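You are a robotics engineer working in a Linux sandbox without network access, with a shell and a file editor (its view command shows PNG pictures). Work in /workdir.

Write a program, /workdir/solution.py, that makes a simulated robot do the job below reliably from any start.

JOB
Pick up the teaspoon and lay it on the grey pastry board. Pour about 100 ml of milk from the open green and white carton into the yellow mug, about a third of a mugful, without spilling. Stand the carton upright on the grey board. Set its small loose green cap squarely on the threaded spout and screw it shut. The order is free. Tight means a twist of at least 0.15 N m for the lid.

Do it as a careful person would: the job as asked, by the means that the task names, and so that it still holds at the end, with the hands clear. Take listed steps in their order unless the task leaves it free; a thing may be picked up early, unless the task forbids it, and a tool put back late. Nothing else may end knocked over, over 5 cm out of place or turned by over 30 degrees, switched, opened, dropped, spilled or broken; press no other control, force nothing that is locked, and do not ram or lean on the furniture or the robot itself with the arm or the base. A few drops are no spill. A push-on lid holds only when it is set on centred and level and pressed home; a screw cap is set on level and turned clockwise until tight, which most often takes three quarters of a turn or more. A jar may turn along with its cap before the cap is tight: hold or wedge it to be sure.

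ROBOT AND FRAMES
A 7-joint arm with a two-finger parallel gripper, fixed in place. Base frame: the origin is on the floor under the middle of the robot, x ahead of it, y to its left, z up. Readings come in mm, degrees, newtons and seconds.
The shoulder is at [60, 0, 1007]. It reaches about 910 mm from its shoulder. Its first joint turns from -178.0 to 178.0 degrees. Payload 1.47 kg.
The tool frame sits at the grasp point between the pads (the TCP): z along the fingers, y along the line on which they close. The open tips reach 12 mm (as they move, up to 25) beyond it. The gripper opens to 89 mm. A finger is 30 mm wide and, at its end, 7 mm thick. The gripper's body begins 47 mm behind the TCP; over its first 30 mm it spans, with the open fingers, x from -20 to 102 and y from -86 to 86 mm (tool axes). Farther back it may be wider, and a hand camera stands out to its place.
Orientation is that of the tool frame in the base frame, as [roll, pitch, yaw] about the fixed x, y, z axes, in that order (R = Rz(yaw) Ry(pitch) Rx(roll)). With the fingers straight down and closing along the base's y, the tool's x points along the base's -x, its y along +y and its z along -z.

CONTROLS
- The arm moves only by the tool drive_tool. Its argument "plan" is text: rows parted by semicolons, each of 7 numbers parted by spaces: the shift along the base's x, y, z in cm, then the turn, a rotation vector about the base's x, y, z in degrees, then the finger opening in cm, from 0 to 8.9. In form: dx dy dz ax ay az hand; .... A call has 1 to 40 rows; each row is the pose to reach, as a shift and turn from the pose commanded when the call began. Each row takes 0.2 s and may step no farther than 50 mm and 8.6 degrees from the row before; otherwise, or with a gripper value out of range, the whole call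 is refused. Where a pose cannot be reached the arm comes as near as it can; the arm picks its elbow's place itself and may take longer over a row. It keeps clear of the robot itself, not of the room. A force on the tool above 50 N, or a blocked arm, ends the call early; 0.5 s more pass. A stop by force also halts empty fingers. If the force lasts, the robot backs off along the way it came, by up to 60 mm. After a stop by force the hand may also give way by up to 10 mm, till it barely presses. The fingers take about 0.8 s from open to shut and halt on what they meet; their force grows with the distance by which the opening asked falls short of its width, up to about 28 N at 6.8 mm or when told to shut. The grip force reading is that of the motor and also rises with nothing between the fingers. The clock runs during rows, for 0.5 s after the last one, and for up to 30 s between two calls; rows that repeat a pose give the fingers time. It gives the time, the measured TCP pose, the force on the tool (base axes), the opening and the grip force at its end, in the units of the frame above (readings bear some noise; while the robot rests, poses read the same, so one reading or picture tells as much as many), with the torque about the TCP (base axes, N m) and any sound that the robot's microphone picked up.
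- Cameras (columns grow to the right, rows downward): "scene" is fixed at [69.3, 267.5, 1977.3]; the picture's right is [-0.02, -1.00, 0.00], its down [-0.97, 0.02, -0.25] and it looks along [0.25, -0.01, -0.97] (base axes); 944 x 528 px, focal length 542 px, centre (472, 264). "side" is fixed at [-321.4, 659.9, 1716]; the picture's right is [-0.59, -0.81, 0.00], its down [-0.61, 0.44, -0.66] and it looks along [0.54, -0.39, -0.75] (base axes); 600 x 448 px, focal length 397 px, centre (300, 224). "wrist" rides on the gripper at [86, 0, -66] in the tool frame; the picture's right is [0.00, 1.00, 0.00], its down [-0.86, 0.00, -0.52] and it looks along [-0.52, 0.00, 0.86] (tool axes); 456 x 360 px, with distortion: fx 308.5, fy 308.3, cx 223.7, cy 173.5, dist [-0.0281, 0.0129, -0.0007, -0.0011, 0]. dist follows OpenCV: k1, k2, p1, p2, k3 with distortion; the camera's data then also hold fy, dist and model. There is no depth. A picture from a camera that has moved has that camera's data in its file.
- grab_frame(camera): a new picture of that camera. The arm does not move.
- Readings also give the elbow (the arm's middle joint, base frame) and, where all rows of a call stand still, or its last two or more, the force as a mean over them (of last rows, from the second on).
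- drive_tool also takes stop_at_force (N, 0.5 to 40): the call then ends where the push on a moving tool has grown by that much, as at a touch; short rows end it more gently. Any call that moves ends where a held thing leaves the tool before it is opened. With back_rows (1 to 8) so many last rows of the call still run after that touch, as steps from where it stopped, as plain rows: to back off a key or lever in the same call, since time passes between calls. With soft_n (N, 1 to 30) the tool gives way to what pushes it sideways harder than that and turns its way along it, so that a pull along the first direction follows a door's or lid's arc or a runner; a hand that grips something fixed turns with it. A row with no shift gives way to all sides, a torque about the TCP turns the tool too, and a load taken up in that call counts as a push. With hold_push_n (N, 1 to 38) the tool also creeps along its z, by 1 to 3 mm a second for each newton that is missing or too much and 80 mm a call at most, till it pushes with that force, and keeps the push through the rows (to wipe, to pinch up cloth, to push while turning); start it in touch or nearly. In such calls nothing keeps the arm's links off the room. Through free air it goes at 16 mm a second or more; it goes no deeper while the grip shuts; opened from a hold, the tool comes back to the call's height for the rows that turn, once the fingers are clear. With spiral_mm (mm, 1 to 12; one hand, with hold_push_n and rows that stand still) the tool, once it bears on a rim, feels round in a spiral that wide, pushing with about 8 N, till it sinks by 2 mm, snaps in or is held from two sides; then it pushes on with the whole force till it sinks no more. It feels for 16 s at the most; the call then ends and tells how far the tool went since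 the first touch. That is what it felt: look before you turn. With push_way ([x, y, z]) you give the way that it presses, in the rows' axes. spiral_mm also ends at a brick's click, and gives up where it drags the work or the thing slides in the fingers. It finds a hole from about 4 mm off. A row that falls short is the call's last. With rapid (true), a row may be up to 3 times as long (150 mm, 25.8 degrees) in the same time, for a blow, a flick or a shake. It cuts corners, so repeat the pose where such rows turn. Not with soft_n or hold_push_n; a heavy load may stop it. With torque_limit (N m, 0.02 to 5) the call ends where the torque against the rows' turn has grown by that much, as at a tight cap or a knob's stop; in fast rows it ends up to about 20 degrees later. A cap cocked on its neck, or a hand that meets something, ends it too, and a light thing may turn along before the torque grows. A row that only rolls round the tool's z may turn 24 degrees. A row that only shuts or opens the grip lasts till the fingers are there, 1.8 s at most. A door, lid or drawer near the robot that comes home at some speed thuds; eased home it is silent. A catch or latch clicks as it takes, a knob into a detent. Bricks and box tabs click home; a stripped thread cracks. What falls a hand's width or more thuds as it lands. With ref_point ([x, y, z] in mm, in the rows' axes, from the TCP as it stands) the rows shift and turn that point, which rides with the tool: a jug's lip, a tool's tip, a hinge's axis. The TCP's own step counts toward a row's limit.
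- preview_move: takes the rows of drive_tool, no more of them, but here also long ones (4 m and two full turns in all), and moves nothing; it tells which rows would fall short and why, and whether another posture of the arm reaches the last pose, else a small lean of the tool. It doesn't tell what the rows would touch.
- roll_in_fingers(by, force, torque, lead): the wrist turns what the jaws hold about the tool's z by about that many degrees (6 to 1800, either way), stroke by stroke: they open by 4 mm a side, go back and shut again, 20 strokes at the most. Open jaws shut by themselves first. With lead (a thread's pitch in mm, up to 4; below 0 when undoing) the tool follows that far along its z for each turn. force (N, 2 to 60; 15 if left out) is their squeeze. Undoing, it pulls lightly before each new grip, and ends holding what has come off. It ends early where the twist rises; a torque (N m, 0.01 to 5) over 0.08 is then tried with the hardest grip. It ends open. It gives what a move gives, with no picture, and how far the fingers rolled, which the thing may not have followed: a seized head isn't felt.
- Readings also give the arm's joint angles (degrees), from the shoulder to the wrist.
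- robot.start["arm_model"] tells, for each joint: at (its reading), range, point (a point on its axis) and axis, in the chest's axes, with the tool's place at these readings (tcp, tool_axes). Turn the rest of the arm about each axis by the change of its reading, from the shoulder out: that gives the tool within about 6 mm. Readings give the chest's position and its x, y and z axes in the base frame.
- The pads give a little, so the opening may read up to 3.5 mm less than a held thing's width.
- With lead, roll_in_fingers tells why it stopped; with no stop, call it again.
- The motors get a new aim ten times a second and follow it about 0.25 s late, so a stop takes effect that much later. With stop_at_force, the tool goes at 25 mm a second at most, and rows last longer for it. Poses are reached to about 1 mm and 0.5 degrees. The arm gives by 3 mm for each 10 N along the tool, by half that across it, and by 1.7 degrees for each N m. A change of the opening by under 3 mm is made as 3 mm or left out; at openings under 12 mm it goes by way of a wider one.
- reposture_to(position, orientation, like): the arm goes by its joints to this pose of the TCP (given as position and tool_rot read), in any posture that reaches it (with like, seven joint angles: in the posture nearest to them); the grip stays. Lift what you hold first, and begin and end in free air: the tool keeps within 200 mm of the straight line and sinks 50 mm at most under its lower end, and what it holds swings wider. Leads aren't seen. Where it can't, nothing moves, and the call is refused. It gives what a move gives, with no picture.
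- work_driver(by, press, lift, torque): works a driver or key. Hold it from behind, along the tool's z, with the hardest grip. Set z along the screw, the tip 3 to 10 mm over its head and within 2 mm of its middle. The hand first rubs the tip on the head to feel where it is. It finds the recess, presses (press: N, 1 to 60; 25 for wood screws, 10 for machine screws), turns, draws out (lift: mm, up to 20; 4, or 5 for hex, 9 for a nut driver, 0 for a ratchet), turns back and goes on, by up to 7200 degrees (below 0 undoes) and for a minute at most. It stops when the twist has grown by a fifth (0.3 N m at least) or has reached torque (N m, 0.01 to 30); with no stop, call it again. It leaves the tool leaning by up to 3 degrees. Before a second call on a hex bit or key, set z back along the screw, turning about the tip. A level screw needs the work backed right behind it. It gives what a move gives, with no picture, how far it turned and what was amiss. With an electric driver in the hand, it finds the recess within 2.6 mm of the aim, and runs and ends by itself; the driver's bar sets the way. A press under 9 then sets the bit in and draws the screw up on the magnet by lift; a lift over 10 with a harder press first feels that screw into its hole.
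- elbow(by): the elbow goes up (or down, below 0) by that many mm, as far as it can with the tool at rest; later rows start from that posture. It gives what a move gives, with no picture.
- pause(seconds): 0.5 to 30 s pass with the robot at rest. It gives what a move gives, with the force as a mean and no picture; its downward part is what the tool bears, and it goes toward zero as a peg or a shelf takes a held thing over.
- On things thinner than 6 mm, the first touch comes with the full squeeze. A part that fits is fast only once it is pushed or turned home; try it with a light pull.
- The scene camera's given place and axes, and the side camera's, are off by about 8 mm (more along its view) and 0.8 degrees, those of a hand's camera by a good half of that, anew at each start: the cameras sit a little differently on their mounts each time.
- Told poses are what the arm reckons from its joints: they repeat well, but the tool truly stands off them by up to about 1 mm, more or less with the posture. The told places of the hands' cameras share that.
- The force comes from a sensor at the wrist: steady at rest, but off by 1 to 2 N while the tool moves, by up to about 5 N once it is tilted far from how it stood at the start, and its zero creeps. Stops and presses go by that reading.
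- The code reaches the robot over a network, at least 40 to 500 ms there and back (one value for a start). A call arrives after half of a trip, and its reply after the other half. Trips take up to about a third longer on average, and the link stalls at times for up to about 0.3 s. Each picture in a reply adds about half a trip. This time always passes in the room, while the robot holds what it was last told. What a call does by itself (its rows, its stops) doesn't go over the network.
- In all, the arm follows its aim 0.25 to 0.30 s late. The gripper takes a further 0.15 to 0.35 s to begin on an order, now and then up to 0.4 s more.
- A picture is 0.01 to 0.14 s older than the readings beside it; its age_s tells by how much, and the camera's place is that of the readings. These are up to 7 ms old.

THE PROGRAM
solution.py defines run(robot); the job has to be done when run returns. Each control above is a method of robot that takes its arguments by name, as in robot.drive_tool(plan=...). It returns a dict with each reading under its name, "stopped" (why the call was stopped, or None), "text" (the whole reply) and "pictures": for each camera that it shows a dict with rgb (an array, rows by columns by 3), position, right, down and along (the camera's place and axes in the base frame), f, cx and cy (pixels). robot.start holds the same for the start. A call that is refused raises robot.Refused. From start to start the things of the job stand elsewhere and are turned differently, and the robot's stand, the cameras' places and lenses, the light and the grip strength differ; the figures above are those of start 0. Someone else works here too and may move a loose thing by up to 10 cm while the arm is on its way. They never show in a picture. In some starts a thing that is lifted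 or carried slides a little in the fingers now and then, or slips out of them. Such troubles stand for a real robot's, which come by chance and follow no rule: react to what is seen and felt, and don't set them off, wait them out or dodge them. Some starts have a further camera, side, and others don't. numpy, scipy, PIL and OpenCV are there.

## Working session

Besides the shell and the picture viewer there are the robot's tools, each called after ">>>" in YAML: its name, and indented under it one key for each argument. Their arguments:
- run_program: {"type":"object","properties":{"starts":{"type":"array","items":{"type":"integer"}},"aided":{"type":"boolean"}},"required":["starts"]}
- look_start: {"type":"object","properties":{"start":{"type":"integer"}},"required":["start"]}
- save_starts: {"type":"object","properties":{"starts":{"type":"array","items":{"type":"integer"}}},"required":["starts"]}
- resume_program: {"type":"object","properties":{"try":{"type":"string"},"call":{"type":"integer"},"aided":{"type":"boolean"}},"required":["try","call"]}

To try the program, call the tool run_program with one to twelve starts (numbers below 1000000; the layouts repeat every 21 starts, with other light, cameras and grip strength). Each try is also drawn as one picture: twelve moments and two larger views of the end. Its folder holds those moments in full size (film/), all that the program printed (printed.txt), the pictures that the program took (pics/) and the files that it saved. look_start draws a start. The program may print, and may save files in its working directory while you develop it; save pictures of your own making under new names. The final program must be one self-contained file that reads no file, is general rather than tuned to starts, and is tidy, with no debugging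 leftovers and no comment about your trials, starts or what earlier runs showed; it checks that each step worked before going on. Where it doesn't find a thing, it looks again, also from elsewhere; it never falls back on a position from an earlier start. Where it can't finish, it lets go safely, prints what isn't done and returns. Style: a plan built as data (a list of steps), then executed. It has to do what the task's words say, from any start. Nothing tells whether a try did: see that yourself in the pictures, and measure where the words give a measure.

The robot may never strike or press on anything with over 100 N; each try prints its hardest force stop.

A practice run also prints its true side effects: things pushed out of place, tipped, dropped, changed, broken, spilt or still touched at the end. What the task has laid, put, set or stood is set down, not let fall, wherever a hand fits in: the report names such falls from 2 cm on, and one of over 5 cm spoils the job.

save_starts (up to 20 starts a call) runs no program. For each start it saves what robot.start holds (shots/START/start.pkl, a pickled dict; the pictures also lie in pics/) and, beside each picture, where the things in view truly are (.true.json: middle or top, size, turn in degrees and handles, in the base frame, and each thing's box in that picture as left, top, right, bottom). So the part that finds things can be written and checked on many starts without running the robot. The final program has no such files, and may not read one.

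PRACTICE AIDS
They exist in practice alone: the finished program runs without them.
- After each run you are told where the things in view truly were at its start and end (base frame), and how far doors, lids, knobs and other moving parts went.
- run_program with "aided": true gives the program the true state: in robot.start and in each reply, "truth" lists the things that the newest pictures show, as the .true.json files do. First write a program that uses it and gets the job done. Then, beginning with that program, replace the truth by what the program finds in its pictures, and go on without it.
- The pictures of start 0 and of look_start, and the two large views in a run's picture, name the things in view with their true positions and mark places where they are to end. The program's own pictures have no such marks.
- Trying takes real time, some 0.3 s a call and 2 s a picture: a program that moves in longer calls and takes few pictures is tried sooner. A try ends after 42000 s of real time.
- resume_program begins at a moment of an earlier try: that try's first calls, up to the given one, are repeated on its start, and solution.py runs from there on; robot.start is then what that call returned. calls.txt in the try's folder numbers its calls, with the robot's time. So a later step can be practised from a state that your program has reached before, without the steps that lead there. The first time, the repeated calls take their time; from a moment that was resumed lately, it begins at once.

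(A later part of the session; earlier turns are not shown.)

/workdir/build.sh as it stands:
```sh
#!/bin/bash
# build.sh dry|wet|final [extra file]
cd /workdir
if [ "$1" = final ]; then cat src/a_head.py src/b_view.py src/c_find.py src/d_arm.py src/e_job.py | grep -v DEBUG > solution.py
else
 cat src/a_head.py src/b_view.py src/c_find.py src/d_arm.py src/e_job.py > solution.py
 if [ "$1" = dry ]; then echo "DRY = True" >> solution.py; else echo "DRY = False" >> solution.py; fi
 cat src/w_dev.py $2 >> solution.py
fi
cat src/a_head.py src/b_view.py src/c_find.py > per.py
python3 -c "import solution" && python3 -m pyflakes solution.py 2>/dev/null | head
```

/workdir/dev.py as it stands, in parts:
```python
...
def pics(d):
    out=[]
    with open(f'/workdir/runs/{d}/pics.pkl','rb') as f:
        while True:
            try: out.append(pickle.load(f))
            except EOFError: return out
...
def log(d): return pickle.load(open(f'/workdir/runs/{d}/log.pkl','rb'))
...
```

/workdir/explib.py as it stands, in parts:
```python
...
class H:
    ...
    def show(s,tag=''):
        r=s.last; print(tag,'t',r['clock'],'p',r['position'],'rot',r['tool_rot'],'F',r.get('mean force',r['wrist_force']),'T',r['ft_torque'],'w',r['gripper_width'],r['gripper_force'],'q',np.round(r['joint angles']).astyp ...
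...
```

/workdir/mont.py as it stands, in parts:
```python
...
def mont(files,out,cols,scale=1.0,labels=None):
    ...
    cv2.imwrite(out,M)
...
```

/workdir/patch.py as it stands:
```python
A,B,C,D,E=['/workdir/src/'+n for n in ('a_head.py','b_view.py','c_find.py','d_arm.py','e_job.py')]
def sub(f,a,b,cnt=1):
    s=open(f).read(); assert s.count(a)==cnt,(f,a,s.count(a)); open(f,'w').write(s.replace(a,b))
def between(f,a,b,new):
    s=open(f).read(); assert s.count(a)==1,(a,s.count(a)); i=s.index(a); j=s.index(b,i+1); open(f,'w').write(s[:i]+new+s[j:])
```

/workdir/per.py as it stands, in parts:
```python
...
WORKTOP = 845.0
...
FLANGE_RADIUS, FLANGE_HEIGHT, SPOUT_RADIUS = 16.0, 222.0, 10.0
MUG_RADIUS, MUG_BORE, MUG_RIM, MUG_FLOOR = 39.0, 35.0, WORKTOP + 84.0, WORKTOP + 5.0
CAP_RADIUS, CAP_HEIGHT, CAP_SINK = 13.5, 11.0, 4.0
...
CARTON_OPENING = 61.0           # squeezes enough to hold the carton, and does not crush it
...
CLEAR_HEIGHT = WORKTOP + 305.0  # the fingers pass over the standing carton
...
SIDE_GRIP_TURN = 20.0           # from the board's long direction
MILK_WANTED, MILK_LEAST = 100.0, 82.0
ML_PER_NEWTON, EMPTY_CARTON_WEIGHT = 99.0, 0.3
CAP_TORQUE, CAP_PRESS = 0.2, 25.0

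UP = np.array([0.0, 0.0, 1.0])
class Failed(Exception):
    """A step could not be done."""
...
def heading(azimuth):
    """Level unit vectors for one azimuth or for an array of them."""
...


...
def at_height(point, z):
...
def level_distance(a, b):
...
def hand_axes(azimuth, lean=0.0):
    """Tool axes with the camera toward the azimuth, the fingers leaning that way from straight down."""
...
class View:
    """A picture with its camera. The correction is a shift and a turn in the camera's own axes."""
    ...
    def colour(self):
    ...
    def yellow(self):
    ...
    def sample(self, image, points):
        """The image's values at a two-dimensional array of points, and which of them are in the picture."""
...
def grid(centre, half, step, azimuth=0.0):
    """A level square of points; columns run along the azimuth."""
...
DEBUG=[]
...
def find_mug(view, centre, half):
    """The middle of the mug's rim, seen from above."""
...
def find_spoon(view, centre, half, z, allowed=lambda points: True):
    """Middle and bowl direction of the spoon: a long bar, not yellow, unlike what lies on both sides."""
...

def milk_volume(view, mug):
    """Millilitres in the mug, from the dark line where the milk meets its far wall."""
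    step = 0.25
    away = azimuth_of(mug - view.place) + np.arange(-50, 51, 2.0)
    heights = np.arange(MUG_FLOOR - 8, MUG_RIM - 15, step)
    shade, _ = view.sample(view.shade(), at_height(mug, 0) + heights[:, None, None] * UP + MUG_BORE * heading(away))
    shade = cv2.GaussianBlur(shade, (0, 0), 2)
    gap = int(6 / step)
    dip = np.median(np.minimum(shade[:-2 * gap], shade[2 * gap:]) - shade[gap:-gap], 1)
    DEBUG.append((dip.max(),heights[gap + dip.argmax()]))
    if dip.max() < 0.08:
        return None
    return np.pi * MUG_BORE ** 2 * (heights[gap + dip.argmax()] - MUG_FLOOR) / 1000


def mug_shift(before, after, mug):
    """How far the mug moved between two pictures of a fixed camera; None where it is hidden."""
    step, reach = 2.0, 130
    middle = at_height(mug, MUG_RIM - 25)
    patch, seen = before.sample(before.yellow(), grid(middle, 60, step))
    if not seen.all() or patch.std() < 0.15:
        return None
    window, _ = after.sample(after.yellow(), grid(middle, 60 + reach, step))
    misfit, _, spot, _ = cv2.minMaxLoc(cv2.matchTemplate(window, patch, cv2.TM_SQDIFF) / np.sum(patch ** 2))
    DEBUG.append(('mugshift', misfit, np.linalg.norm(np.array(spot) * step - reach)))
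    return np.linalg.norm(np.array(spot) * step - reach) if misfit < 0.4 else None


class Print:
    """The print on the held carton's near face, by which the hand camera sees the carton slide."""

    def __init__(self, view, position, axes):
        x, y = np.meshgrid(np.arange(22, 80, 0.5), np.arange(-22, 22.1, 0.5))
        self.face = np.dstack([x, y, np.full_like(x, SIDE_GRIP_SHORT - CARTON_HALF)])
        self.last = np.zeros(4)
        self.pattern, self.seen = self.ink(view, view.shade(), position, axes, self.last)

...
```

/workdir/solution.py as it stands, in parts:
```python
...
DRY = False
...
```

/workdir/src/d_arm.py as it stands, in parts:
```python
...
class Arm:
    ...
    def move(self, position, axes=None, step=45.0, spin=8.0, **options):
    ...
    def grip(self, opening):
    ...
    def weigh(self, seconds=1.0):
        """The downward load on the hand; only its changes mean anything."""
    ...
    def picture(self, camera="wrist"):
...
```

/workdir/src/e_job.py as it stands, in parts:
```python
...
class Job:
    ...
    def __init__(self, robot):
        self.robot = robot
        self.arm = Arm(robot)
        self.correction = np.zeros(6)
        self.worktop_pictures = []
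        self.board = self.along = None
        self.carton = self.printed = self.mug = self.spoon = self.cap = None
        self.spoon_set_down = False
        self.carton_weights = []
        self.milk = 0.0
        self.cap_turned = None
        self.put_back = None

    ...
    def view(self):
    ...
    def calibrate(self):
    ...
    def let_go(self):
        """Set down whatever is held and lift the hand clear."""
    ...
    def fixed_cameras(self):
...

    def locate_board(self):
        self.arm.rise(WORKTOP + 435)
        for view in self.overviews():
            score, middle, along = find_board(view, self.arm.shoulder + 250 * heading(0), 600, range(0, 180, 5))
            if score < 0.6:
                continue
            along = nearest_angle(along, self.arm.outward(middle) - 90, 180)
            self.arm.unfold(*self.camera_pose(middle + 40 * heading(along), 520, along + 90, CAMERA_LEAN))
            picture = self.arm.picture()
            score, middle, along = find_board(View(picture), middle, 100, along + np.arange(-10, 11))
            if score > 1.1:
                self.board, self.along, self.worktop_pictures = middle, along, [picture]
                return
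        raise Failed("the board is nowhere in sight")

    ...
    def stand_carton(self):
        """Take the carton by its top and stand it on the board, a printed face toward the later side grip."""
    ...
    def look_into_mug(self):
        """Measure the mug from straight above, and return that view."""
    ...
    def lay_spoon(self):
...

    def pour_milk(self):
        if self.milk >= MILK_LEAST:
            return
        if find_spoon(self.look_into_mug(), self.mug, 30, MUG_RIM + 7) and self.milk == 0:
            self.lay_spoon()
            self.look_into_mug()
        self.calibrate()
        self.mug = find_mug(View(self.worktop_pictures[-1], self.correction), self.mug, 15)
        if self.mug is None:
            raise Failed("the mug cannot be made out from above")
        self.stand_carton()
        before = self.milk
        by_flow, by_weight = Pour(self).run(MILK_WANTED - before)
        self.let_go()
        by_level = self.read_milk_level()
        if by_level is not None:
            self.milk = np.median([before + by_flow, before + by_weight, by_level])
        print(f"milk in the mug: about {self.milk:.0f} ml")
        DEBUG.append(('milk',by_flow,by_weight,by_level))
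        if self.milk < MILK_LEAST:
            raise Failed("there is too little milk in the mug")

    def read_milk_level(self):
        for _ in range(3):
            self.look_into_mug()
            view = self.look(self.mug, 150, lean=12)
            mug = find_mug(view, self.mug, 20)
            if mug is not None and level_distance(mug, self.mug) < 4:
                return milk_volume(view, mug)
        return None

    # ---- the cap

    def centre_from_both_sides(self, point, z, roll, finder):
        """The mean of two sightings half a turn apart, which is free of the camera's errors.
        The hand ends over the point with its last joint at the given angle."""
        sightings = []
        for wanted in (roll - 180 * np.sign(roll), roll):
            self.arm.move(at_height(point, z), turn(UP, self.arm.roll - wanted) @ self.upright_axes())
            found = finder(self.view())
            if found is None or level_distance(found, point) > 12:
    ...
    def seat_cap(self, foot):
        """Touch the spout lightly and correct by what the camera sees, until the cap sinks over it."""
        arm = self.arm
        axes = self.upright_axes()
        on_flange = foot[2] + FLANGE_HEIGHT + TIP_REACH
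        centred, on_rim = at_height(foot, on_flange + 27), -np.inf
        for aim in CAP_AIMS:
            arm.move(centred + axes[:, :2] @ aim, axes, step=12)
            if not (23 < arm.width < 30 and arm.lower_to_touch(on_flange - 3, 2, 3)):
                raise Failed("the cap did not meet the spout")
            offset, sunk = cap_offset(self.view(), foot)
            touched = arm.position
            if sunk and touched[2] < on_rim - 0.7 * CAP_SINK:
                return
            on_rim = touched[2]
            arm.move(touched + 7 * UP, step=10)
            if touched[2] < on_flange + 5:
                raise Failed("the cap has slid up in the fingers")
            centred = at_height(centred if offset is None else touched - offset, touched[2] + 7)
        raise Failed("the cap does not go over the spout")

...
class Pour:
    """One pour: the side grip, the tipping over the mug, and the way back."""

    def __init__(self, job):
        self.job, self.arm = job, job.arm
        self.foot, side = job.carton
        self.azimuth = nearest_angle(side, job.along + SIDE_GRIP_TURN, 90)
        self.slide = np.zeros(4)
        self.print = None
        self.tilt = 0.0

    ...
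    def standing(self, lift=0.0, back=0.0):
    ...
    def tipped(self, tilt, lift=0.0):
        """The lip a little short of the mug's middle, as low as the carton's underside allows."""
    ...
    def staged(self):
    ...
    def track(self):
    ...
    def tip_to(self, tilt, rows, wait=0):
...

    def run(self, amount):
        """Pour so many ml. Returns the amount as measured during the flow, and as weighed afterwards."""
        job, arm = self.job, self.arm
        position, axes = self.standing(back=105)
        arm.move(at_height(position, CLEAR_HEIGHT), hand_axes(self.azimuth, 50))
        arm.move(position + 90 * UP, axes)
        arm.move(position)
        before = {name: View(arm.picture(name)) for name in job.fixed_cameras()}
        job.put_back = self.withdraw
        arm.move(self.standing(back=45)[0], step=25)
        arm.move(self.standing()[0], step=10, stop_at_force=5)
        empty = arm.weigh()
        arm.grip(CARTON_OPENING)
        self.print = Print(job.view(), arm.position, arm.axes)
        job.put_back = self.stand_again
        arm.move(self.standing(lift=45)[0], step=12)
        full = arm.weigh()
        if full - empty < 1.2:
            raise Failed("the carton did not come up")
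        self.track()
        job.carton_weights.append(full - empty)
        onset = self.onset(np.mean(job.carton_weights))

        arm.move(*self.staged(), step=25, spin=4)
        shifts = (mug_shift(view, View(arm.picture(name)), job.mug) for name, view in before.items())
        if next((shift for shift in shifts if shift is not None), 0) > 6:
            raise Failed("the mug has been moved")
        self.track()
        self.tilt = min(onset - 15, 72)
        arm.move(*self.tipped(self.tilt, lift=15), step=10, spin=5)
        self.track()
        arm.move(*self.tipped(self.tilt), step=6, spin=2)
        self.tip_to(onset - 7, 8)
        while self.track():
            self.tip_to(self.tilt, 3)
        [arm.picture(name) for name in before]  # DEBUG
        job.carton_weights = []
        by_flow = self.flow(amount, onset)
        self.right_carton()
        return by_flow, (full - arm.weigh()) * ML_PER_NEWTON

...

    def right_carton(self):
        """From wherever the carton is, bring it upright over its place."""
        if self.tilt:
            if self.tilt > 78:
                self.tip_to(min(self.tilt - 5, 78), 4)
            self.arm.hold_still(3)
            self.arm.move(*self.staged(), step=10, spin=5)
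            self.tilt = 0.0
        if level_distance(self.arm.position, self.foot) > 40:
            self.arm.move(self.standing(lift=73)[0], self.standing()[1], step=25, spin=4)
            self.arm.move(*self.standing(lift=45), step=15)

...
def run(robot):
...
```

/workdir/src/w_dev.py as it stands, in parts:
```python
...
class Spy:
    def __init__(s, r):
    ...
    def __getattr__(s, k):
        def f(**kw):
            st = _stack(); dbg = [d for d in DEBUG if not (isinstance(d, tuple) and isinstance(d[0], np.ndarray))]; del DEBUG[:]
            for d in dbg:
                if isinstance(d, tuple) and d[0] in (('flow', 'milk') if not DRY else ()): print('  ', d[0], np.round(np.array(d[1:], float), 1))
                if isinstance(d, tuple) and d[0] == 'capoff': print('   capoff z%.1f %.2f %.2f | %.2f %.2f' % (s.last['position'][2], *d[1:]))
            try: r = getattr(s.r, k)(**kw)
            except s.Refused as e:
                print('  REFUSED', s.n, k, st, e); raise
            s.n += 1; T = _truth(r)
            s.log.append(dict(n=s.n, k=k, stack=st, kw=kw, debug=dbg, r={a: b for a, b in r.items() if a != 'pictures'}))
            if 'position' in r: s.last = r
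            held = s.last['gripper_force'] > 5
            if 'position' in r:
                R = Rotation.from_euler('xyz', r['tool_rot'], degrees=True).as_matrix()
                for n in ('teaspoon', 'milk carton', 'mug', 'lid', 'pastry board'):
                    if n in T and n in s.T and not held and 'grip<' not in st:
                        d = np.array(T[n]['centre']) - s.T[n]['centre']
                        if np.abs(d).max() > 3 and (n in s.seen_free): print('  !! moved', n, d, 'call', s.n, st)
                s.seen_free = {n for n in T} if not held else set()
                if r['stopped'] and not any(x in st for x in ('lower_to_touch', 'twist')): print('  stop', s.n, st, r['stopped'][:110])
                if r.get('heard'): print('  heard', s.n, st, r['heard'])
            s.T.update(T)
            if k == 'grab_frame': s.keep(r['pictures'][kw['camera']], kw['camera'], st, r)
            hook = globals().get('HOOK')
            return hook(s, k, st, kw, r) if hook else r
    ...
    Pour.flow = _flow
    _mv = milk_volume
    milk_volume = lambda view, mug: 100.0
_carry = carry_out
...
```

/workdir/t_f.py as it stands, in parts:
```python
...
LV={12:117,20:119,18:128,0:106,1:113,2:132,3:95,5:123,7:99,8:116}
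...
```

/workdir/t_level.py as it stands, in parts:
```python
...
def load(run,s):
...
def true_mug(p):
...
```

```bash
cd /workdir; cat > t_f2.py <<'E'
from t_f import *
from scipy.optimize import least_squares
def data(d):
    L=log(d); i=[k for k,l in enumerate(L) if 'flow' in l['stack']]
    knots=[];R_=[];hold=0;a_prev=None; slide=None
    for l in L[i[0]-3:i[-1]+1]:
        r=l['r']
        if 'position' not in r: continue
        R=Rot.from_euler('xyz',r['tool_rot'],degrees=True).as_matrix()
        a=np.degrees(np.arctan2(np.hypot(*R[:2,0]),R[2,0])); t=r['clock']
        if l['k']=='drive_tool':
            if a_prev is not None and 'flow' in l['stack']:
                n=l['kw']['plan'].count(';')+1; n=n if hold==0 else 4
                knots+=[(t-0.2-0.2*n*0.85,a_prev),(t-0.2-0.2*n*0.15,a)]; hold+=1
        else: R_.append((t-0.25,-r['mean force'][2]*99,hold))
        a_prev=a
    return np.array(knots),np.array(R_)
def sim(knots,onset,k,p,G,dt=0.05):
    ts=np.arange(knots[0,0],knots[-1,0]+1,dt); a=np.interp(ts,*knots.T); V=np.zeros(len(ts)); v=0
    for i in range(len(ts)):
        h=a[i]-onset-v/G
        if h>0: v+=dt*k*(h/2)**p
        V[i]=v
    return ts,V
def resid(D,onset,k,p,G,w0):
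    kn,R=D; ts,V=sim(kn,onset,k,p,G); e=R[:,1]+np.interp(R[:,0],ts,V)-w0
    out=[]
    for h in np.unique(R[:,2]):
        x=e[R[:,2]==h]; out+=list((x-x.mean())/2)+[x.mean()/13]
    return np.array(out),V[-1]
if __name__=='__main__':
    Ds={s:data('023_start%d'%s) for s in LV}
    def f(x):
        out=[]
        for i,s in enumerate(LV):
            r,tot=resid(Ds[s],x[3+3*i],x[0]*np.exp(x[5+3*i]),x[1],x[2],x[4+3*i]); out+=list(r)+[(tot-LV[s])/3,x[5+3*i]/0.15]
        return np.array(out)
    x0=[6,1.5,29]+sum([[90,Ds[s][1][0,1],0] for s in LV],[])
    fit=least_squares(f,x0,loss='soft_l1',diff_step=None); x=fit.x
    print(x[:3].round(2).tolist(),'rms',np.sqrt(np.mean(fit.fun**2)))
    for i,s in enumerate(LV):
        r,tot=resid(Ds[s],x[3+3*i],x[0]*np.exp(x[5+3*i]),x[1],x[2],x[4+3*i])
        g=least_squares(lambda y:np.r_[resid(Ds[s],y[0],x[0]*np.exp(y[2]),x[1],x[2],y[1])[0],y[2]/0.15],[90,x[4+3*i],0],loss='soft_l1')
        pred=resid(Ds[s],g.x[0],x[0]*np.exp(g.x[2]),x[1],x[2],g.x[1])[1]
        print(s,'onset %.2f k %.2f tot %.0f lv %d rms %.2f | blind onset %.2f k %.2f pred %.0f'%(x[3+3*i],x[5+3*i],tot,LV[s],np.sqrt(np.mean(r**2)),g.x[0],g.x[2],pred), Ds[s][0][1::2,1])
E
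python3 t_f2.py
```

```text
[8.6, 0.68, 31.31] rms 0.6916353669170602
12 onset 90.73 k 0.02 tot 117 lv 117 rms 0.70 | blind onset 90.80 k 0.01 pred 115 [92.  92.9 94.  95.2 82.1]
20 onset 90.35 k -0.07 tot 119 lv 119 rms 0.78 | blind onset 90.43 k -0.07 pred 116 [91.4 92.9 94.4 94.6 82. ]
18 onset 90.43 k 0.02 tot 127 lv 128 rms 0.55 | blind onset 90.92 k -0.00 pred 111 [90.8 92.4 93.8 94.2 95.1 82.2]
0 onset 90.66 k 0.04 tot 107 lv 106 rms 0.50 | blind onset 90.46 k 0.05 pred 113 [91.3 92.5 93.9 94.5 81.7]
1 onset 90.83 k -0.05 tot 113 lv 113 rms 0.36 | blind onset 90.75 k -0.03 pred 116 [91.4 93.4 94.1 94.9 82.1]
2 onset 90.28 k -0.03 tot 130 lv 132 rms 0.84 | blind onset 90.78 k -0.07 pred 113 [91.2 93.3 94.5 94.8 82.4]
3 onset 90.46 k 0.02 tot 95 lv 95 rms 0.58 | blind onset 90.51 k 0.02 pred 93 [91.5 92.8 94.  81.1]
5 onset 90.19 k 0.08 tot 121 lv 123 rms 1.05 | blind onset 90.64 k 0.01 pred 105 [91.  92.7 93.7 94.9 81.6]
7 onset 90.75 k -0.04 tot 99 lv 99 rms 0.91 | blind onset 90.74 k -0.04 pred 99 [91.1 92.5 93.4 95.4 82.4]
8 onset 90.50 k 0.01 tot 117 lv 116 rms 0.59 | blind onset 90.38 k 0.01 pred 120 [91.1 93.  93.7 94.7 81.5]/workdir/t_f2.py:22: RuntimeWarning: overflow encountered in scalar power
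  if h>0: v+=dt*k*(h/2)**p
/workdir/t_f2.py:29: RuntimeWarning: invalid value encountered in subtract
  x=e[R[:,2]==h]; out+=list((x-x.mean())/2)+[x.mean()/13]
```

```bash
cd /workdir; cat > t_f3.py <<'E'
from t_f import *
for s in LV:
    L=log('023_start%d'%s); i=[k for k,l in enumerate(L) if 'flow' in l['stack']]; row=[]
    for l in L[i[0]-3:i[-1]+5]:
        r=l['r']; T={t['name']:t for t in r.get('truth') or []}
        if l['k']=='drive_tool' and 'milk carton' in T:
            R=Rot.from_euler('xyz',r['tool_rot'],degrees=True).as_matrix(); c=T['milk carton']
            row.append('%s t%d'%(np.round((c['centre']-np.array(r['position']))@R).astype(int),c['tilt']))
    print(s,LV[s],' '.join(row))
E
python3 t_f3.py; ls -la --time-style=full-iso runs/023_start*/log.pkl | awk '{print $7,$9}'
```

```text
12 117 [11  0  7] t89 [10 -1  7] t92 [11 -1  7] t93 [11 -1  7] t94 [11 -1  7] t95 [11  0  7] t82 [11  0  7] t77 [11  0  7] t77 [11  1  7] t0 [11  1  7] t0
20 119 [10  0  8] t90 [11  0  8] t92 [10  0  7] t93 [10  0  7] t94 [10  0  7] t95 [10  1  8] t82 [10  0  8] t77 [11  0  8] t77 [11  0  7] t1 [11  0  8] t1
18 128 [11  0  9] t89 [11  0  8] t91 [11  1  8] t93 [12  0  5] t94 [12  1  5] t94 [12  1  6] t95 [12  1  5] t82 [12  0  5] t77 [12  1  5] t77 [10  0  3] t4 [10  0  3] t3
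0 106 [11  0  7] t89 [11  0  9] t91 [11  0  8] t93 [10  0  8] t94 [10  0  8] t95 [11  0  8] t82 [11  0  8] t77 [11  0  8] t77 [11  0  7] t0 [11  0  8] t0
1 113 [12  0  9] t89 [11  0  9] t91 [12  0  8] t93 [11  0  8] t94 [12  0  8] t95 [11  0  8] t82 [12  0  8] t77 [12  0  8] t77 [12  0  8] t0 [11  0  8] t0
2 132 [13  0  8] t90 [12  0  8] t91 [12 -1  8] t93 [12 -1  8] t95 [12 -1  8] t95 [12  0  8] t83 [12 -1  8] t77 [12 -1  8] t77 [11 -1  7] t1 [12 -1  7] t1
3 95 [10  0  8] t89 [10  0  9] t91 [10  0  9] t93 [9 0 9] t94 [9 0 8] t81 [10  0  9] t76 [10  0  9] t76 [9 0 9] t1 [10  0  9] t1
5 123 [11  0  6] t89 [11  1  7] t91 [12  0  1] t93 [12  0  1] t94 [12  1  1] t95 [12  0  1] t82 [12  0  1] t77 [12  0  1] t77 [ 7  0 -2] t1 [ 3  0 -3] t3
7 99 [11  0  7] t89 [11  0  7] t91 [11  0  8] t92 [11  0  8] t93 [12  0  8] t95 [12  0  8] t82 [11  0  8] t77 [11  0  8] t77 [11 -1  8] t1 [11  0  8] t1
8 116 [12  0  9] t89 [11 -1 10] t91 [12 -1  9] t93 [11  0  9] t94 [12  0  9] t95 [12  0  9] t81 [12  0  9] t77 [12  0  9] t77 [11  0  9] t0 [12  0 10] t0
03:58:38.468133510 runs/023_start0/log.pkl
03:28:12.572594053 runs/023_start1/log.pkl
03:24:17.164046568 runs/023_start12/log.pkl
03:28:25.860894587 runs/023_start18/log.pkl
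03:27:45.996055376 runs/023_start2/log.pkl
03:27:28.380054633 runs/023_start20/log.pkl
03:22:58.468043248 runs/023_start3/log.pkl
03:19:26.744034318 runs/023_start5/log.pkl
03:56:12.012127333 runs/023_start7/log.pkl
03:28:32.076472893 runs/023_start8/log.pkl
```

```bash
cd /workdir
cat > t_sl.py <<'E'
from dev import *
import sys
for d in sorted(glob.glob('runs/0[12]*_start*/log.pkl')):
    d=d.split('/')[1]
    if d[:3] in('010','011'): continue
    prev=None
    for l in log(d):
        r=l['r']; T={t['name']:t for t in r.get('truth') or []}
        if 'position' not in r: continue
        if not(60<r['gripper_width']<70 and 'milk carton' in T and 'pour_milk' in l['stack'] and 'stand_carton' not in l['stack']): prev=None; continue
        R=Rot.from_euler('xyz',r['tool_rot'],degrees=True).as_matrix(); c=T['milk carton']
        rel=(c['centre']-np.array(r['position']))@R
        if prev is not None and np.abs(rel-prev[0]).max()>2.6: print(d,l['n'],l['k'],l['stack'][:34],'dt %.1f'%(r['clock']-prev[1]),'dist %.0f'%np.linalg.norm(prev[2]-r['position']),(rel-prev[0]).round(),'tilt',c['tilt'],'yaw',c['yaw']-prev[3])
        prev=(rel,r['clock'],np.array(r['position']),c['yaw'])
E
python3 t_sl.py
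```

```text
015_start11 70 drive_tool move<run<pour_milk dt 4.8 dist 289 [-4. -0. -4.] tilt 7 yaw -22.0
015_start2 120 drive_tool move<right_carton<run<pour_milk dt 5.6 dist 85 [-4.  1. -1.] tilt 2 yaw 2.0
015_start5 84 drive_tool move<stand_again<let_go<pour_milk dt 1.4 dist 20 [-3. -0. -2.] tilt 5 yaw -1.0
015_start7 77 drive_tool move<right_carton<run<pour_milk dt 5.3 dist 86 [-9.  1. -2.] tilt 3 yaw 2.0
020_start18 78 drive_tool move<right_carton<run<pour_milk dt 5.5 dist 86 [-3. -1. -1.] tilt 2 yaw -1.0
020_start18 79 drive_tool move<right_carton<run<pour_milk dt 4.4 dist 294 [-3.  0. -2.] tilt 7 yaw 21.0
020_start21 81 drive_tool move<run<pour_milk dt 5.0 dist 300 [-3.  1. -4.] tilt 6 yaw -22.0
020_start21 91 drive_tool move<right_carton<run<pour_milk dt 4.7 dist 300 [-9.  0. -3.] tilt 10 yaw 21.0
020_start6 76 drive_tool move<right_carton<run<pour_milk dt 5.7 dist 86 [-4.  0. -1.] tilt 4 yaw 0.0
023_start3 67 drive_tool move<run<pour_milk dt 2.7 dist 45 [-34.   1.   2.] tilt 1 yaw 1.0
023_start5 100 drive_tool tip_to<flow<run<pour_milk dt 1.5 dist 5 [ 0. -1. -6.] tilt 93 yaw -13.0
023_start5 116 drive_tool move<right_carton<run<pour_milk dt 5.7 dist 81 [-5.  0. -2.] tilt 1 yaw 2.0
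023_start5 117 drive_tool move<right_carton<run<pour_milk dt 4.5 dist 299 [-5. -1. -1.] tilt 3 yaw -340.0
```

```bash
cd /workdir; cat > t_m.py <<'E'
from t_level import *
ims=[];lab=[]
for s in S:
    P=[p for p in pics('023_start%d'%s) if p['cam']!='wrist' and 'pour' in p['tag']]
    for cam in ('scene','side'):
        Q=[p for p in P if p['cam']==cam]
        if not Q: continue
        for p in (Q[-3] if cam=='scene' else Q[-2],Q[-1]):
            v=View(p); val,_=v.sample(p['rgb'][...,::-1].copy(),grid(at_height(true_mug(p),MUG_RIM-25),150,1.5))
            ims.append(val[::-1].copy()); lab.append('%d %s'%(s,cam))
mont(ims,'v/show.png',8,0.95,lab)
E
python3 t_m.py
```

```text
(no output)
```

View /workdir/v/show.png

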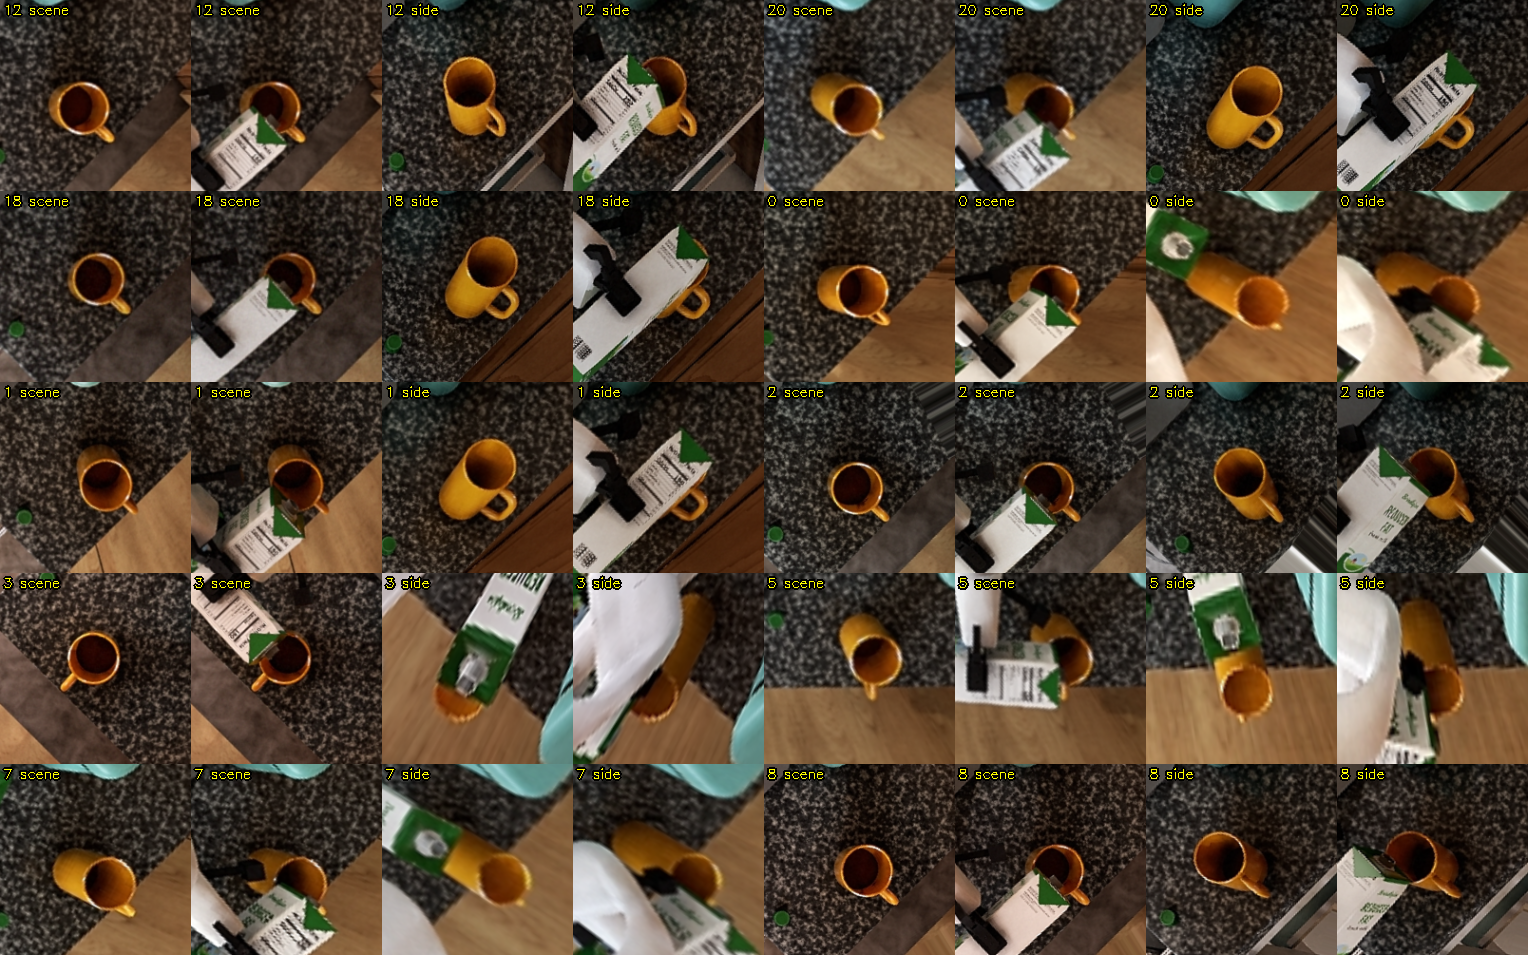

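```bash
cd /workdir; cat > p.py <<'E'
from patch import *
between(C,'def milk_volume(','def mug_shift(','''def milk_volume(view, mug):
    """Millilitres in the mug, from the height at which its wall begins, seen from straight above."""
    step, gap = 0.25, 12
    heights = np.arange(MUG_FLOOR - 15, MUG_RIM - 12, step)
    wall = at_height(mug, 0) + heights[:, None, None] * UP + MUG_BORE * heading(np.arange(0, 360, 2.0))
    blue = cv2.GaussianBlur(view.sample(np.log(view.colour()[..., 2] + 12), wall)[0], (0, 0), 2)
    rise = np.clip(blue[2 * gap:] - blue[:-2 * gap], -0.5, 1).mean(1)
    DEBUG.append(('level', rise.max(), heights[gap + rise.argmax()]))
    if rise.max() < 0.12:
        return None
    return max(np.pi * MUG_BORE ** 2 * (heights[gap + rise.argmax()] - MUG_FLOOR) / 1000, 0.0)


''')
sub(C,'''class Print:''','''def new_yellow(earlier, latest, mug):
    """The area round the mug, in mm2, that is yellow in a fixed camera's latest picture and in no earlier one."""
    step = 2.0
    points = grid(at_height(mug, MUG_RIM - 25), 130, step)
    old = np.max([view.sample(view.yellow(), points)[0] for view in earlier], 0)
    new = latest.sample(latest.yellow(), points)[0]
    return step ** 2 * np.sum(new > 1.5 * cv2.dilate(old, np.ones((5, 5))) + 0.2)


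class Print:''')
sub(A,'39.0, 35.0, WORKTOP + 84.0, WORKTOP + 5.0','39.0, 34.5, WORKTOP + 84.0, WORKTOP + 5.5')
E
python3 p.py; ./build.sh wet; cat > t_m2.py <<'E'
from t_level import *
for s in S:
    P=[p for p in pics('023_start%d'%s) if p['cam']=='scene' and 'pour' in p['tag']][-3:]
    m=true_mug(P[-1]); V=[View(p) for p in P]
    # imitate a moved mug: shift the earlier pictures instead
    out=[]
    for az in range(0,360,60):
        W=[]
        for p in P[:2]:
            q=dict(p); q['position']=np.array(p['position'])-35*heading(az); W.append(View(q))
        out.append(new_yellow(W,V[2],m))
    fix,e,t,o=load('023',s); v=View(t,fix); ve=View(e,fix)
    print(s,new_yellow(V[:2],V[2],m),out,'level',milk_volume(v,find_mug(v,m,20)),milk_volume(ve,find_mug(ve,m,20)))
E
python3 t_m2.py
```

```text
12 0.0 [np.float64(2636.0), np.float64(2440.0), np.float64(4368.0), np.float64(3600.0), np.float64(1712.0), np.float64(1296.0)] level 116.8525204979766 0.0
20 324.0 [np.float64(1576.0), np.float64(3092.0), np.float64(4916.0), np.float64(3352.0), np.float64(1372.0), np.float64(1120.0)] level 118.72216082594423 0.0
18 0.0 [np.float64(2428.0), np.float64(2200.0), np.float64(2276.0), np.float64(2404.0), np.float64(1912.0), np.float64(1520.0)] level 128.07036246578235 0.0
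0 332.0 [np.float64(2216.0), np.float64(2892.0), np.float64(5424.0), np.float64(3348.0), np.float64(1240.0), np.float64(1132.0)] level 105.63467853017085 0.9348201639838127
1 4.0 [np.float64(1272.0), np.float64(2776.0), np.float64(5160.0), np.float64(3492.0), np.float64(1428.0), np.float64(880.0)] level 113.11323984204135 0.0
2 0.0 [np.float64(2088.0), np.float64(2032.0), np.float64(2900.0), np.float64(2288.0), np.float64(1552.0), np.float64(1360.0)] level 131.8096431217176 0.0
3 36.0 [np.float64(2592.0), np.float64(2928.0), np.float64(1816.0), np.float64(1356.0), np.float64(1604.0), np.float64(2008.0)] level 94.41683656236509 2.8044604919514384
5 140.0 [np.float64(2772.0), np.float64(4196.0), np.float64(2496.0), np.float64(864.0), np.float64(624.0), np.float64(1140.0)] level 123.39626164586329 1.8696403279676255
7 280.0 [np.float64(1224.0), np.float64(3452.0), np.float64(4184.0), np.float64(2212.0), np.float64(1124.0), np.float64(1168.0)] level 99.09093738228415 0.0
8 28.0 [np.float64(2356.0), np.float64(2112.0), np.float64(2496.0), np.float64(2836.0), np.float64(1936.0), np.float64(1812.0)] level 115.91770033399278 0.9348201639838127
```

```bash
cd /workdir; cat > p.py <<'E'
from patch import *
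sub(A,'''MILK_WANTED, MILK_LEAST = 100.0, 82.0
ML_PER_NEWTON, EMPTY_CARTON_WEIGHT = 99.0, 0.3
''','''MILK_WANTED, MILK_LEAST = 98.0, 84.0
ML_PER_NEWTON, EMPTY_CARTON_WEIGHT = 99.0, 0.3
ML_PER_DEGREE, MILK_SPARE = 31.0, 25.0  # what a degree of tilt lets out; what stands over the lip to drive the flow
FLOW_FADE = 0.6                 # ml/s less for each second at one tilt
''')
between(E,'    def pour_milk(self','    # ---- the cap\n','''    def pour_milk(self):
        if self.milk == 0 and find_spoon(self.look_into_mug(), self.mug, 30, MUG_RIM + 7):
            self.lay_spoon()
        if self.measure_milk() >= MILK_LEAST:
            return
        self.stand_carton()
        Pour(self).run(MILK_WANTED - self.milk)
        self.let_go()
        if self.measure_milk() < MILK_LEAST:
            raise Failed("there is too little milk in the mug")

    def measure_milk(self):
        """Find the mug exactly and read its level, which corrects what the flow has told."""
        self.look_into_mug()
        if self.milk == 0:
            self.calibrate()
        view = View(self.worktop_pictures[-1], self.correction)
        self.mug = find_mug(view, self.mug, 15)
        if self.mug is None:
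            raise Failed("the mug cannot be made out from above")
        if self.milk > 0:
            level = milk_volume(view, self.mug)
            DEBUG.append(('milk', self.milk, level or -1))
            if level is not None and abs(level - self.milk) < 50:
                self.milk = level
            print(f"milk in the mug: about {self.milk:.0f} ml")
        return self.milk

''')
sub(E,'''        self.milk = 0.0
''','''        self.milk = 0.0
        self.doubted_mug = None
''')
between(E,'    def run(self, amount)','    def right_carton(','''    def run(self, amount):
        job, arm = self.job, self.arm
        position, axes = self.standing(back=105)
        arm.move(at_height(position, CLEAR_HEIGHT), hand_axes(self.azimuth, 50))
        arm.move(position + 90 * UP, axes)
        arm.move(position)
        before = {name: View(arm.picture(name)) for name in job.fixed_cameras()}
        self.lift_carton()
        onset = self.onset(np.mean(job.carton_weights))

        arm.move(*self.staged(), step=25, spin=4)
        after = {name: View(arm.picture(name)) for name in before}
        shifts = (mug_shift(before[name], after[name], job.mug) for name in before)
        self.trust_mug(next((shift for shift in shifts if shift is not None), 0) <= 6)
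        self.track()
        self.tilt = min(onset - 15, 72)
        arm.move(*self.tipped(self.tilt, lift=15), step=10, spin=5)
        self.track()
        arm.move(*self.tipped(self.tilt), step=6, spin=2)
        self.tip_to(onset - 4, 9)
        self.keep_aim()
        self.trust_mug(new_yellow([before["scene"], after["scene"]], View(arm.picture("scene")), job.mug) < 800)
        job.carton_weights = []
        self.flow(amount, onset)

    def lift_carton(self):
        job, arm = self.job, self.arm
        job.put_back = self.withdraw
        arm.move(self.standing(back=45)[0], step=25)
        arm.move(self.standing()[0], step=10, stop_at_force=5)
        empty = arm.weigh()
        arm.grip(CARTON_OPENING)
        self.print = Print(job.view(), arm.position, arm.axes)
        job.put_back = self.stand_again
        arm.move(self.standing(lift=45)[0], step=12)
        weight = arm.weigh() - empty
        if weight < 1.2:
            raise Failed("the carton did not come up")
        self.track()
        job.carton_weights.append(weight)

    def trust_mug(self, seems_in_place):
        """Break off if the mug seems moved, unless a close look has shown that same doubt to be groundless."""
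        job = self.job
        if not seems_in_place and (job.doubted_mug is None or level_distance(job.doubted_mug, job.mug) > 4):
            job.doubted_mug = job.mug
            raise Failed("the mug seems to have been moved")

    def keep_aim(self):
        for _ in range(4):
            if not self.track():
                return
            self.tip_to(self.tilt, 3)

    @staticmethod
    def onset(weight):
        """The tilt at which the milk reaches the lip, from the carton's shape."""
        milk = (weight - EMPTY_CARTON_WEIGHT) * ML_PER_NEWTON
        return np.interp(milk, [150, 340, 480, 640, 770, 835, 900], [98, 92, 87.5, 82, 77, 72, 62])

    def flow(self, amount, onset):
        """Tip so far that the amount will run out, and tip back when it has. The force sensor shifts with
        every move, so the flow is read from the loss of weight while the hand holds still."""
        job, arm = self.job, self.arm
        goal, tilt, rows = job.milk + amount, onset + (amount + MILK_SPARE) / ML_PER_DEGREE, 6
        while tilt < 125:
            self.tip_to(tilt, rows)
            began, earlier, readings = arm.reading["clock"] - 0.5, job.milk, []
            self.keep_aim()
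            while True:
                load = arm.weigh(0.5) * ML_PER_NEWTON
                readings.append((arm.reading["clock"] - began, load))
                times, loads = np.array(readings).T
                if len(readings) < 2:
                    continue
                first_rate = max(-np.polyfit(times, loads - FLOW_FADE / 2 * times ** 2, 1)[0], 0)
                rate = max(first_rate - FLOW_FADE * times[-1], 0)
                job.milk = earlier + (first_rate ** 2 - rate ** 2) / (2 * FLOW_FADE)
                wait = (goal - job.milk) / max(rate, 2.0) - 1.0
                DEBUG.append(('flow', tilt, times[-1], loads[-1], rate, job.milk))
                if wait < 1.6:
                    wait = max(wait, 0)
                    job.milk += rate * (wait + 1.0)
                    self.tip_to(tilt - 13, 4, wait=round(wait / 0.2))
                    return
                if len(readings) > 2 and (rate < 3 or (wait > 3.5 and len(readings) % 3 == 0 and self.track())):
                    break
            job.milk += rate * 1.2
            tilt, rows = tilt + max((goal - job.milk + MILK_SPARE) / ML_PER_DEGREE - rate / 5, 0), 4
        raise Failed("the carton has run dry")

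''')
sub(E,'''            if touched[2] < on_flange + 5:''','''            if touched[2] < on_flange + 5 and not sunk:''')
sub('/workdir/src/w_dev.py',"    _mv = milk_volume\n","")
E
python3 p.py; ./build.sh wet; grep -n "milk" src/e_job.py | head -40
```

```text
25:        self.milk = 0.0
334:    # ---- the milk
336:    def pour_milk(self):
337:        if self.milk == 0 and find_spoon(self.look_into_mug(), self.mug, 30, MUG_RIM + 7):
339:        if self.measure_milk() >= MILK_LEAST:
342:        Pour(self).run(MILK_WANTED - self.milk)
344:        if self.measure_milk() < MILK_LEAST:
345:            raise Failed("there is too little milk in the mug")
347:    def measure_milk(self):
350:        if self.milk == 0:
356:        if self.milk > 0:
357:            level = milk_volume(view, self.mug)
358:            DEBUG.append(('milk', self.milk, level or -1))
359:            if level is not None and abs(level - self.milk) < 50:
360:                self.milk = level
361:            print(f"milk in the mug: about {self.milk:.0f} ml")
362:        return self.milk
626:        """The tilt at which the milk reaches the lip, from the carton's shape."""
627:        milk = (weight - EMPTY_CARTON_WEIGHT) * ML_PER_NEWTON
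628:        return np.interp(milk, [150, 340, 480, 640, 770, 835, 900], [98, 92, 87.5, 82, 77, 72, 62])
634:        goal, tilt, rows = job.milk + amount, onset + (amount + MILK_SPARE) / ML_PER_DEGREE, 6
637:            began, earlier, readings = arm.reading["clock"] - 0.5, job.milk, []
647:                job.milk = earlier + (first_rate ** 2 - rate ** 2) / (2 * FLOW_FADE)
648:                wait = (goal - job.milk) / max(rate, 2.0) - 1.0
649:                DEBUG.append(('flow', tilt, times[-1], loads[-1], rate, job.milk))
652:                    job.milk += rate * (wait + 1.0)
657:            job.milk += rate * 1.2
658:            tilt, rows = tilt + max((goal - job.milk + MILK_SPARE) / ML_PER_DEGREE - rate / 5, 0), 4
699:    ("pour the milk", Job.pour_milk, 6),
```

```bash
cd /workdir; cat runs/*/printed.txt | grep -E "^[a-z ]+: " | cut -c1-90 | sort | uniq -c | sort -rn | head -30; cat > p.py <<'E'
from patch import *
between(E,'    def pour_milk(self','    # ---- the cap\n','''    def pour_milk(self):
        views = self.fixed_views()
        if not self.has_poured and find_spoon(self.look_into_mug(), self.mug, 30, MUG_RIM + 7):
            self.lay_spoon()
        if self.measure_milk() >= MILK_LEAST:
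            return
        self.stand_carton()
        Pour(self, views).run(MILK_WANTED - self.milk)
        self.let_go()
        if self.measure_milk() < MILK_LEAST:
            raise Failed("there is too little milk in the mug")

    def measure_milk(self):
        """Find the mug exactly and read its level, which corrects what the flow has told."""
        self.look_into_mug()
        if not self.has_poured:
            self.calibrate()
        view = View(self.worktop_pictures[-1], self.correction)
        self.mug = find_mug(view, self.mug, 15)
        if self.mug is None:
            raise Failed("the mug cannot be made out from above")
        if self.has_poured:
            level = milk_volume(view, self.mug)
            DEBUG.append(('milk', self.milk, level or -1))
            if level is not None and abs(level - self.milk) < 50:
                self.milk = level
            print(f"milk in the mug: about {self.milk:.0f} ml")
        return self.milk

''')
sub(E,'''        self.milk = 0.0
''','''        self.milk, self.has_poured = 0.0, False
''')
sub(E,'''    def locate_board(self):''','''    def fixed_views(self):
        return {name: View(self.arm.picture(name)) for name in self.fixed_cameras()}

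    def locate_board(self):''')
sub(E,'''    def __init__(self, job):
        self.job, self.arm = job, job.arm
''','''    def __init__(self, job, views):
        """The fixed cameras' views are from before the mug was last measured."""
        self.job, self.arm = job, job.arm
        self.earlier_views = [views]
''')
sub(E,'''        before = {name: View(arm.picture(name)) for name in job.fixed_cameras()}
''','''        self.earlier_views.append(job.fixed_views())
''')
sub(E,'''        after = {name: View(arm.picture(name)) for name in before}
        shifts = (mug_shift(before[name], after[name], job.mug) for name in before)
        self.trust_mug(next((shift for shift in shifts if shift is not None), 0) <= 6)
''','''        views = job.fixed_views()
        for earlier in self.earlier_views:
            shifts = (mug_shift(earlier[name], views[name], job.mug) for name in views)
            self.trust_mug(next((shift for shift in shifts if shift is not None), 0) <= 6)
''')
sub(E,'''        self.trust_mug(new_yellow([before["scene"], after["scene"]], View(arm.picture("scene")), job.mug) < 800)
        job.carton_weights = []
''','''        earlier = [self.earlier_views[-1]["scene"], views["scene"]]
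        self.trust_mug(new_yellow(earlier, View(arm.picture("scene")), job.mug) < 800)
        job.carton_weights, job.has_poured = [], True
''')
sub(C,"    return step ** 2 * np.sum(new >","    DEBUG.append(('newyellow', 4.0 * np.sum(new > 1.5 * cv2.dilate(old, np.ones((5, 5))) + 0.2)))\n    return step ** 2 * np.sum(new >")
sub('/workdir/src/w_dev.py',"(('flow', 'milk') if not DRY else ())","(('flow', 'milk', 'newyellow') if not DRY else ())")
sub('/workdir/src/w_dev.py',"'capoff': print(","'capoff' and 0: print(")
E
python3 p.py; ./build.sh wet
```

```text
     26 milk in the mug: about 100 ml
      8 lay the spoon on the board: the hand did not get where it was sent (stopped in row 7: the 
      5 screw the cap on: the cap is no longer where it was
      3 screw the cap on: the hand did not get where it was sent (out of reach)
      3 not done: lay the spoon on the board; pour the milk; screw the cap on; check the result
      3 lay the spoon on the board: the spoon is not in the fingers
      3 lay the spoon on the board: the hand did not get where it was sent (out of reach)
      2 stand the carton on the board: the carton did not come up
      2 screw the cap on: the cap has slid up in the fingers
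      2 milk in the mug: about 109 ml
      2 milk in the mug: about 103 ml
      2 lay the spoon on the board: the spoon does not lie on the board
      2 lay the spoon on the board: the hand did not get where it was sent (stopped in row 4: the 
      2 lay the spoon on the board: the hand did not get where it was sent (stopped in row 3: the 
      2 lay the spoon on the board: the hand did not get where it was sent (stopped in row 2: the 
      2 chest position: [-0.1, 0.0, 1007.1]
      2 chest axes: [[1.0, 0.0, 0.0], [0.0, 1.0, 0.0], [0.0, 0.0, 1.0]]
      1 would fall short: row 2 (row 2: joint 1 at its end (1 is at the shoulder); short by 436.0 
      1 screw the cap on: the cap is not on the spout
      1 screw the cap on: the cap does not go over the spout
      1 pour the milk: the mug has been moved
      1 pour the milk: the carton has slid too far in the fingers
      1 position: [386.4, 63.5, 1224.5]
      1 position: [386.2, 63.9, 1244.1]
      1 not done: screw the cap on; check the result
      1 milk in the mug: about 126 ml
      1 milk in the mug: about 123 ml
      1 milk in the mug: about 120 ml
      1 milk in the mug: about 108 ml
      1 milk in the mug: about 104 ml
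```

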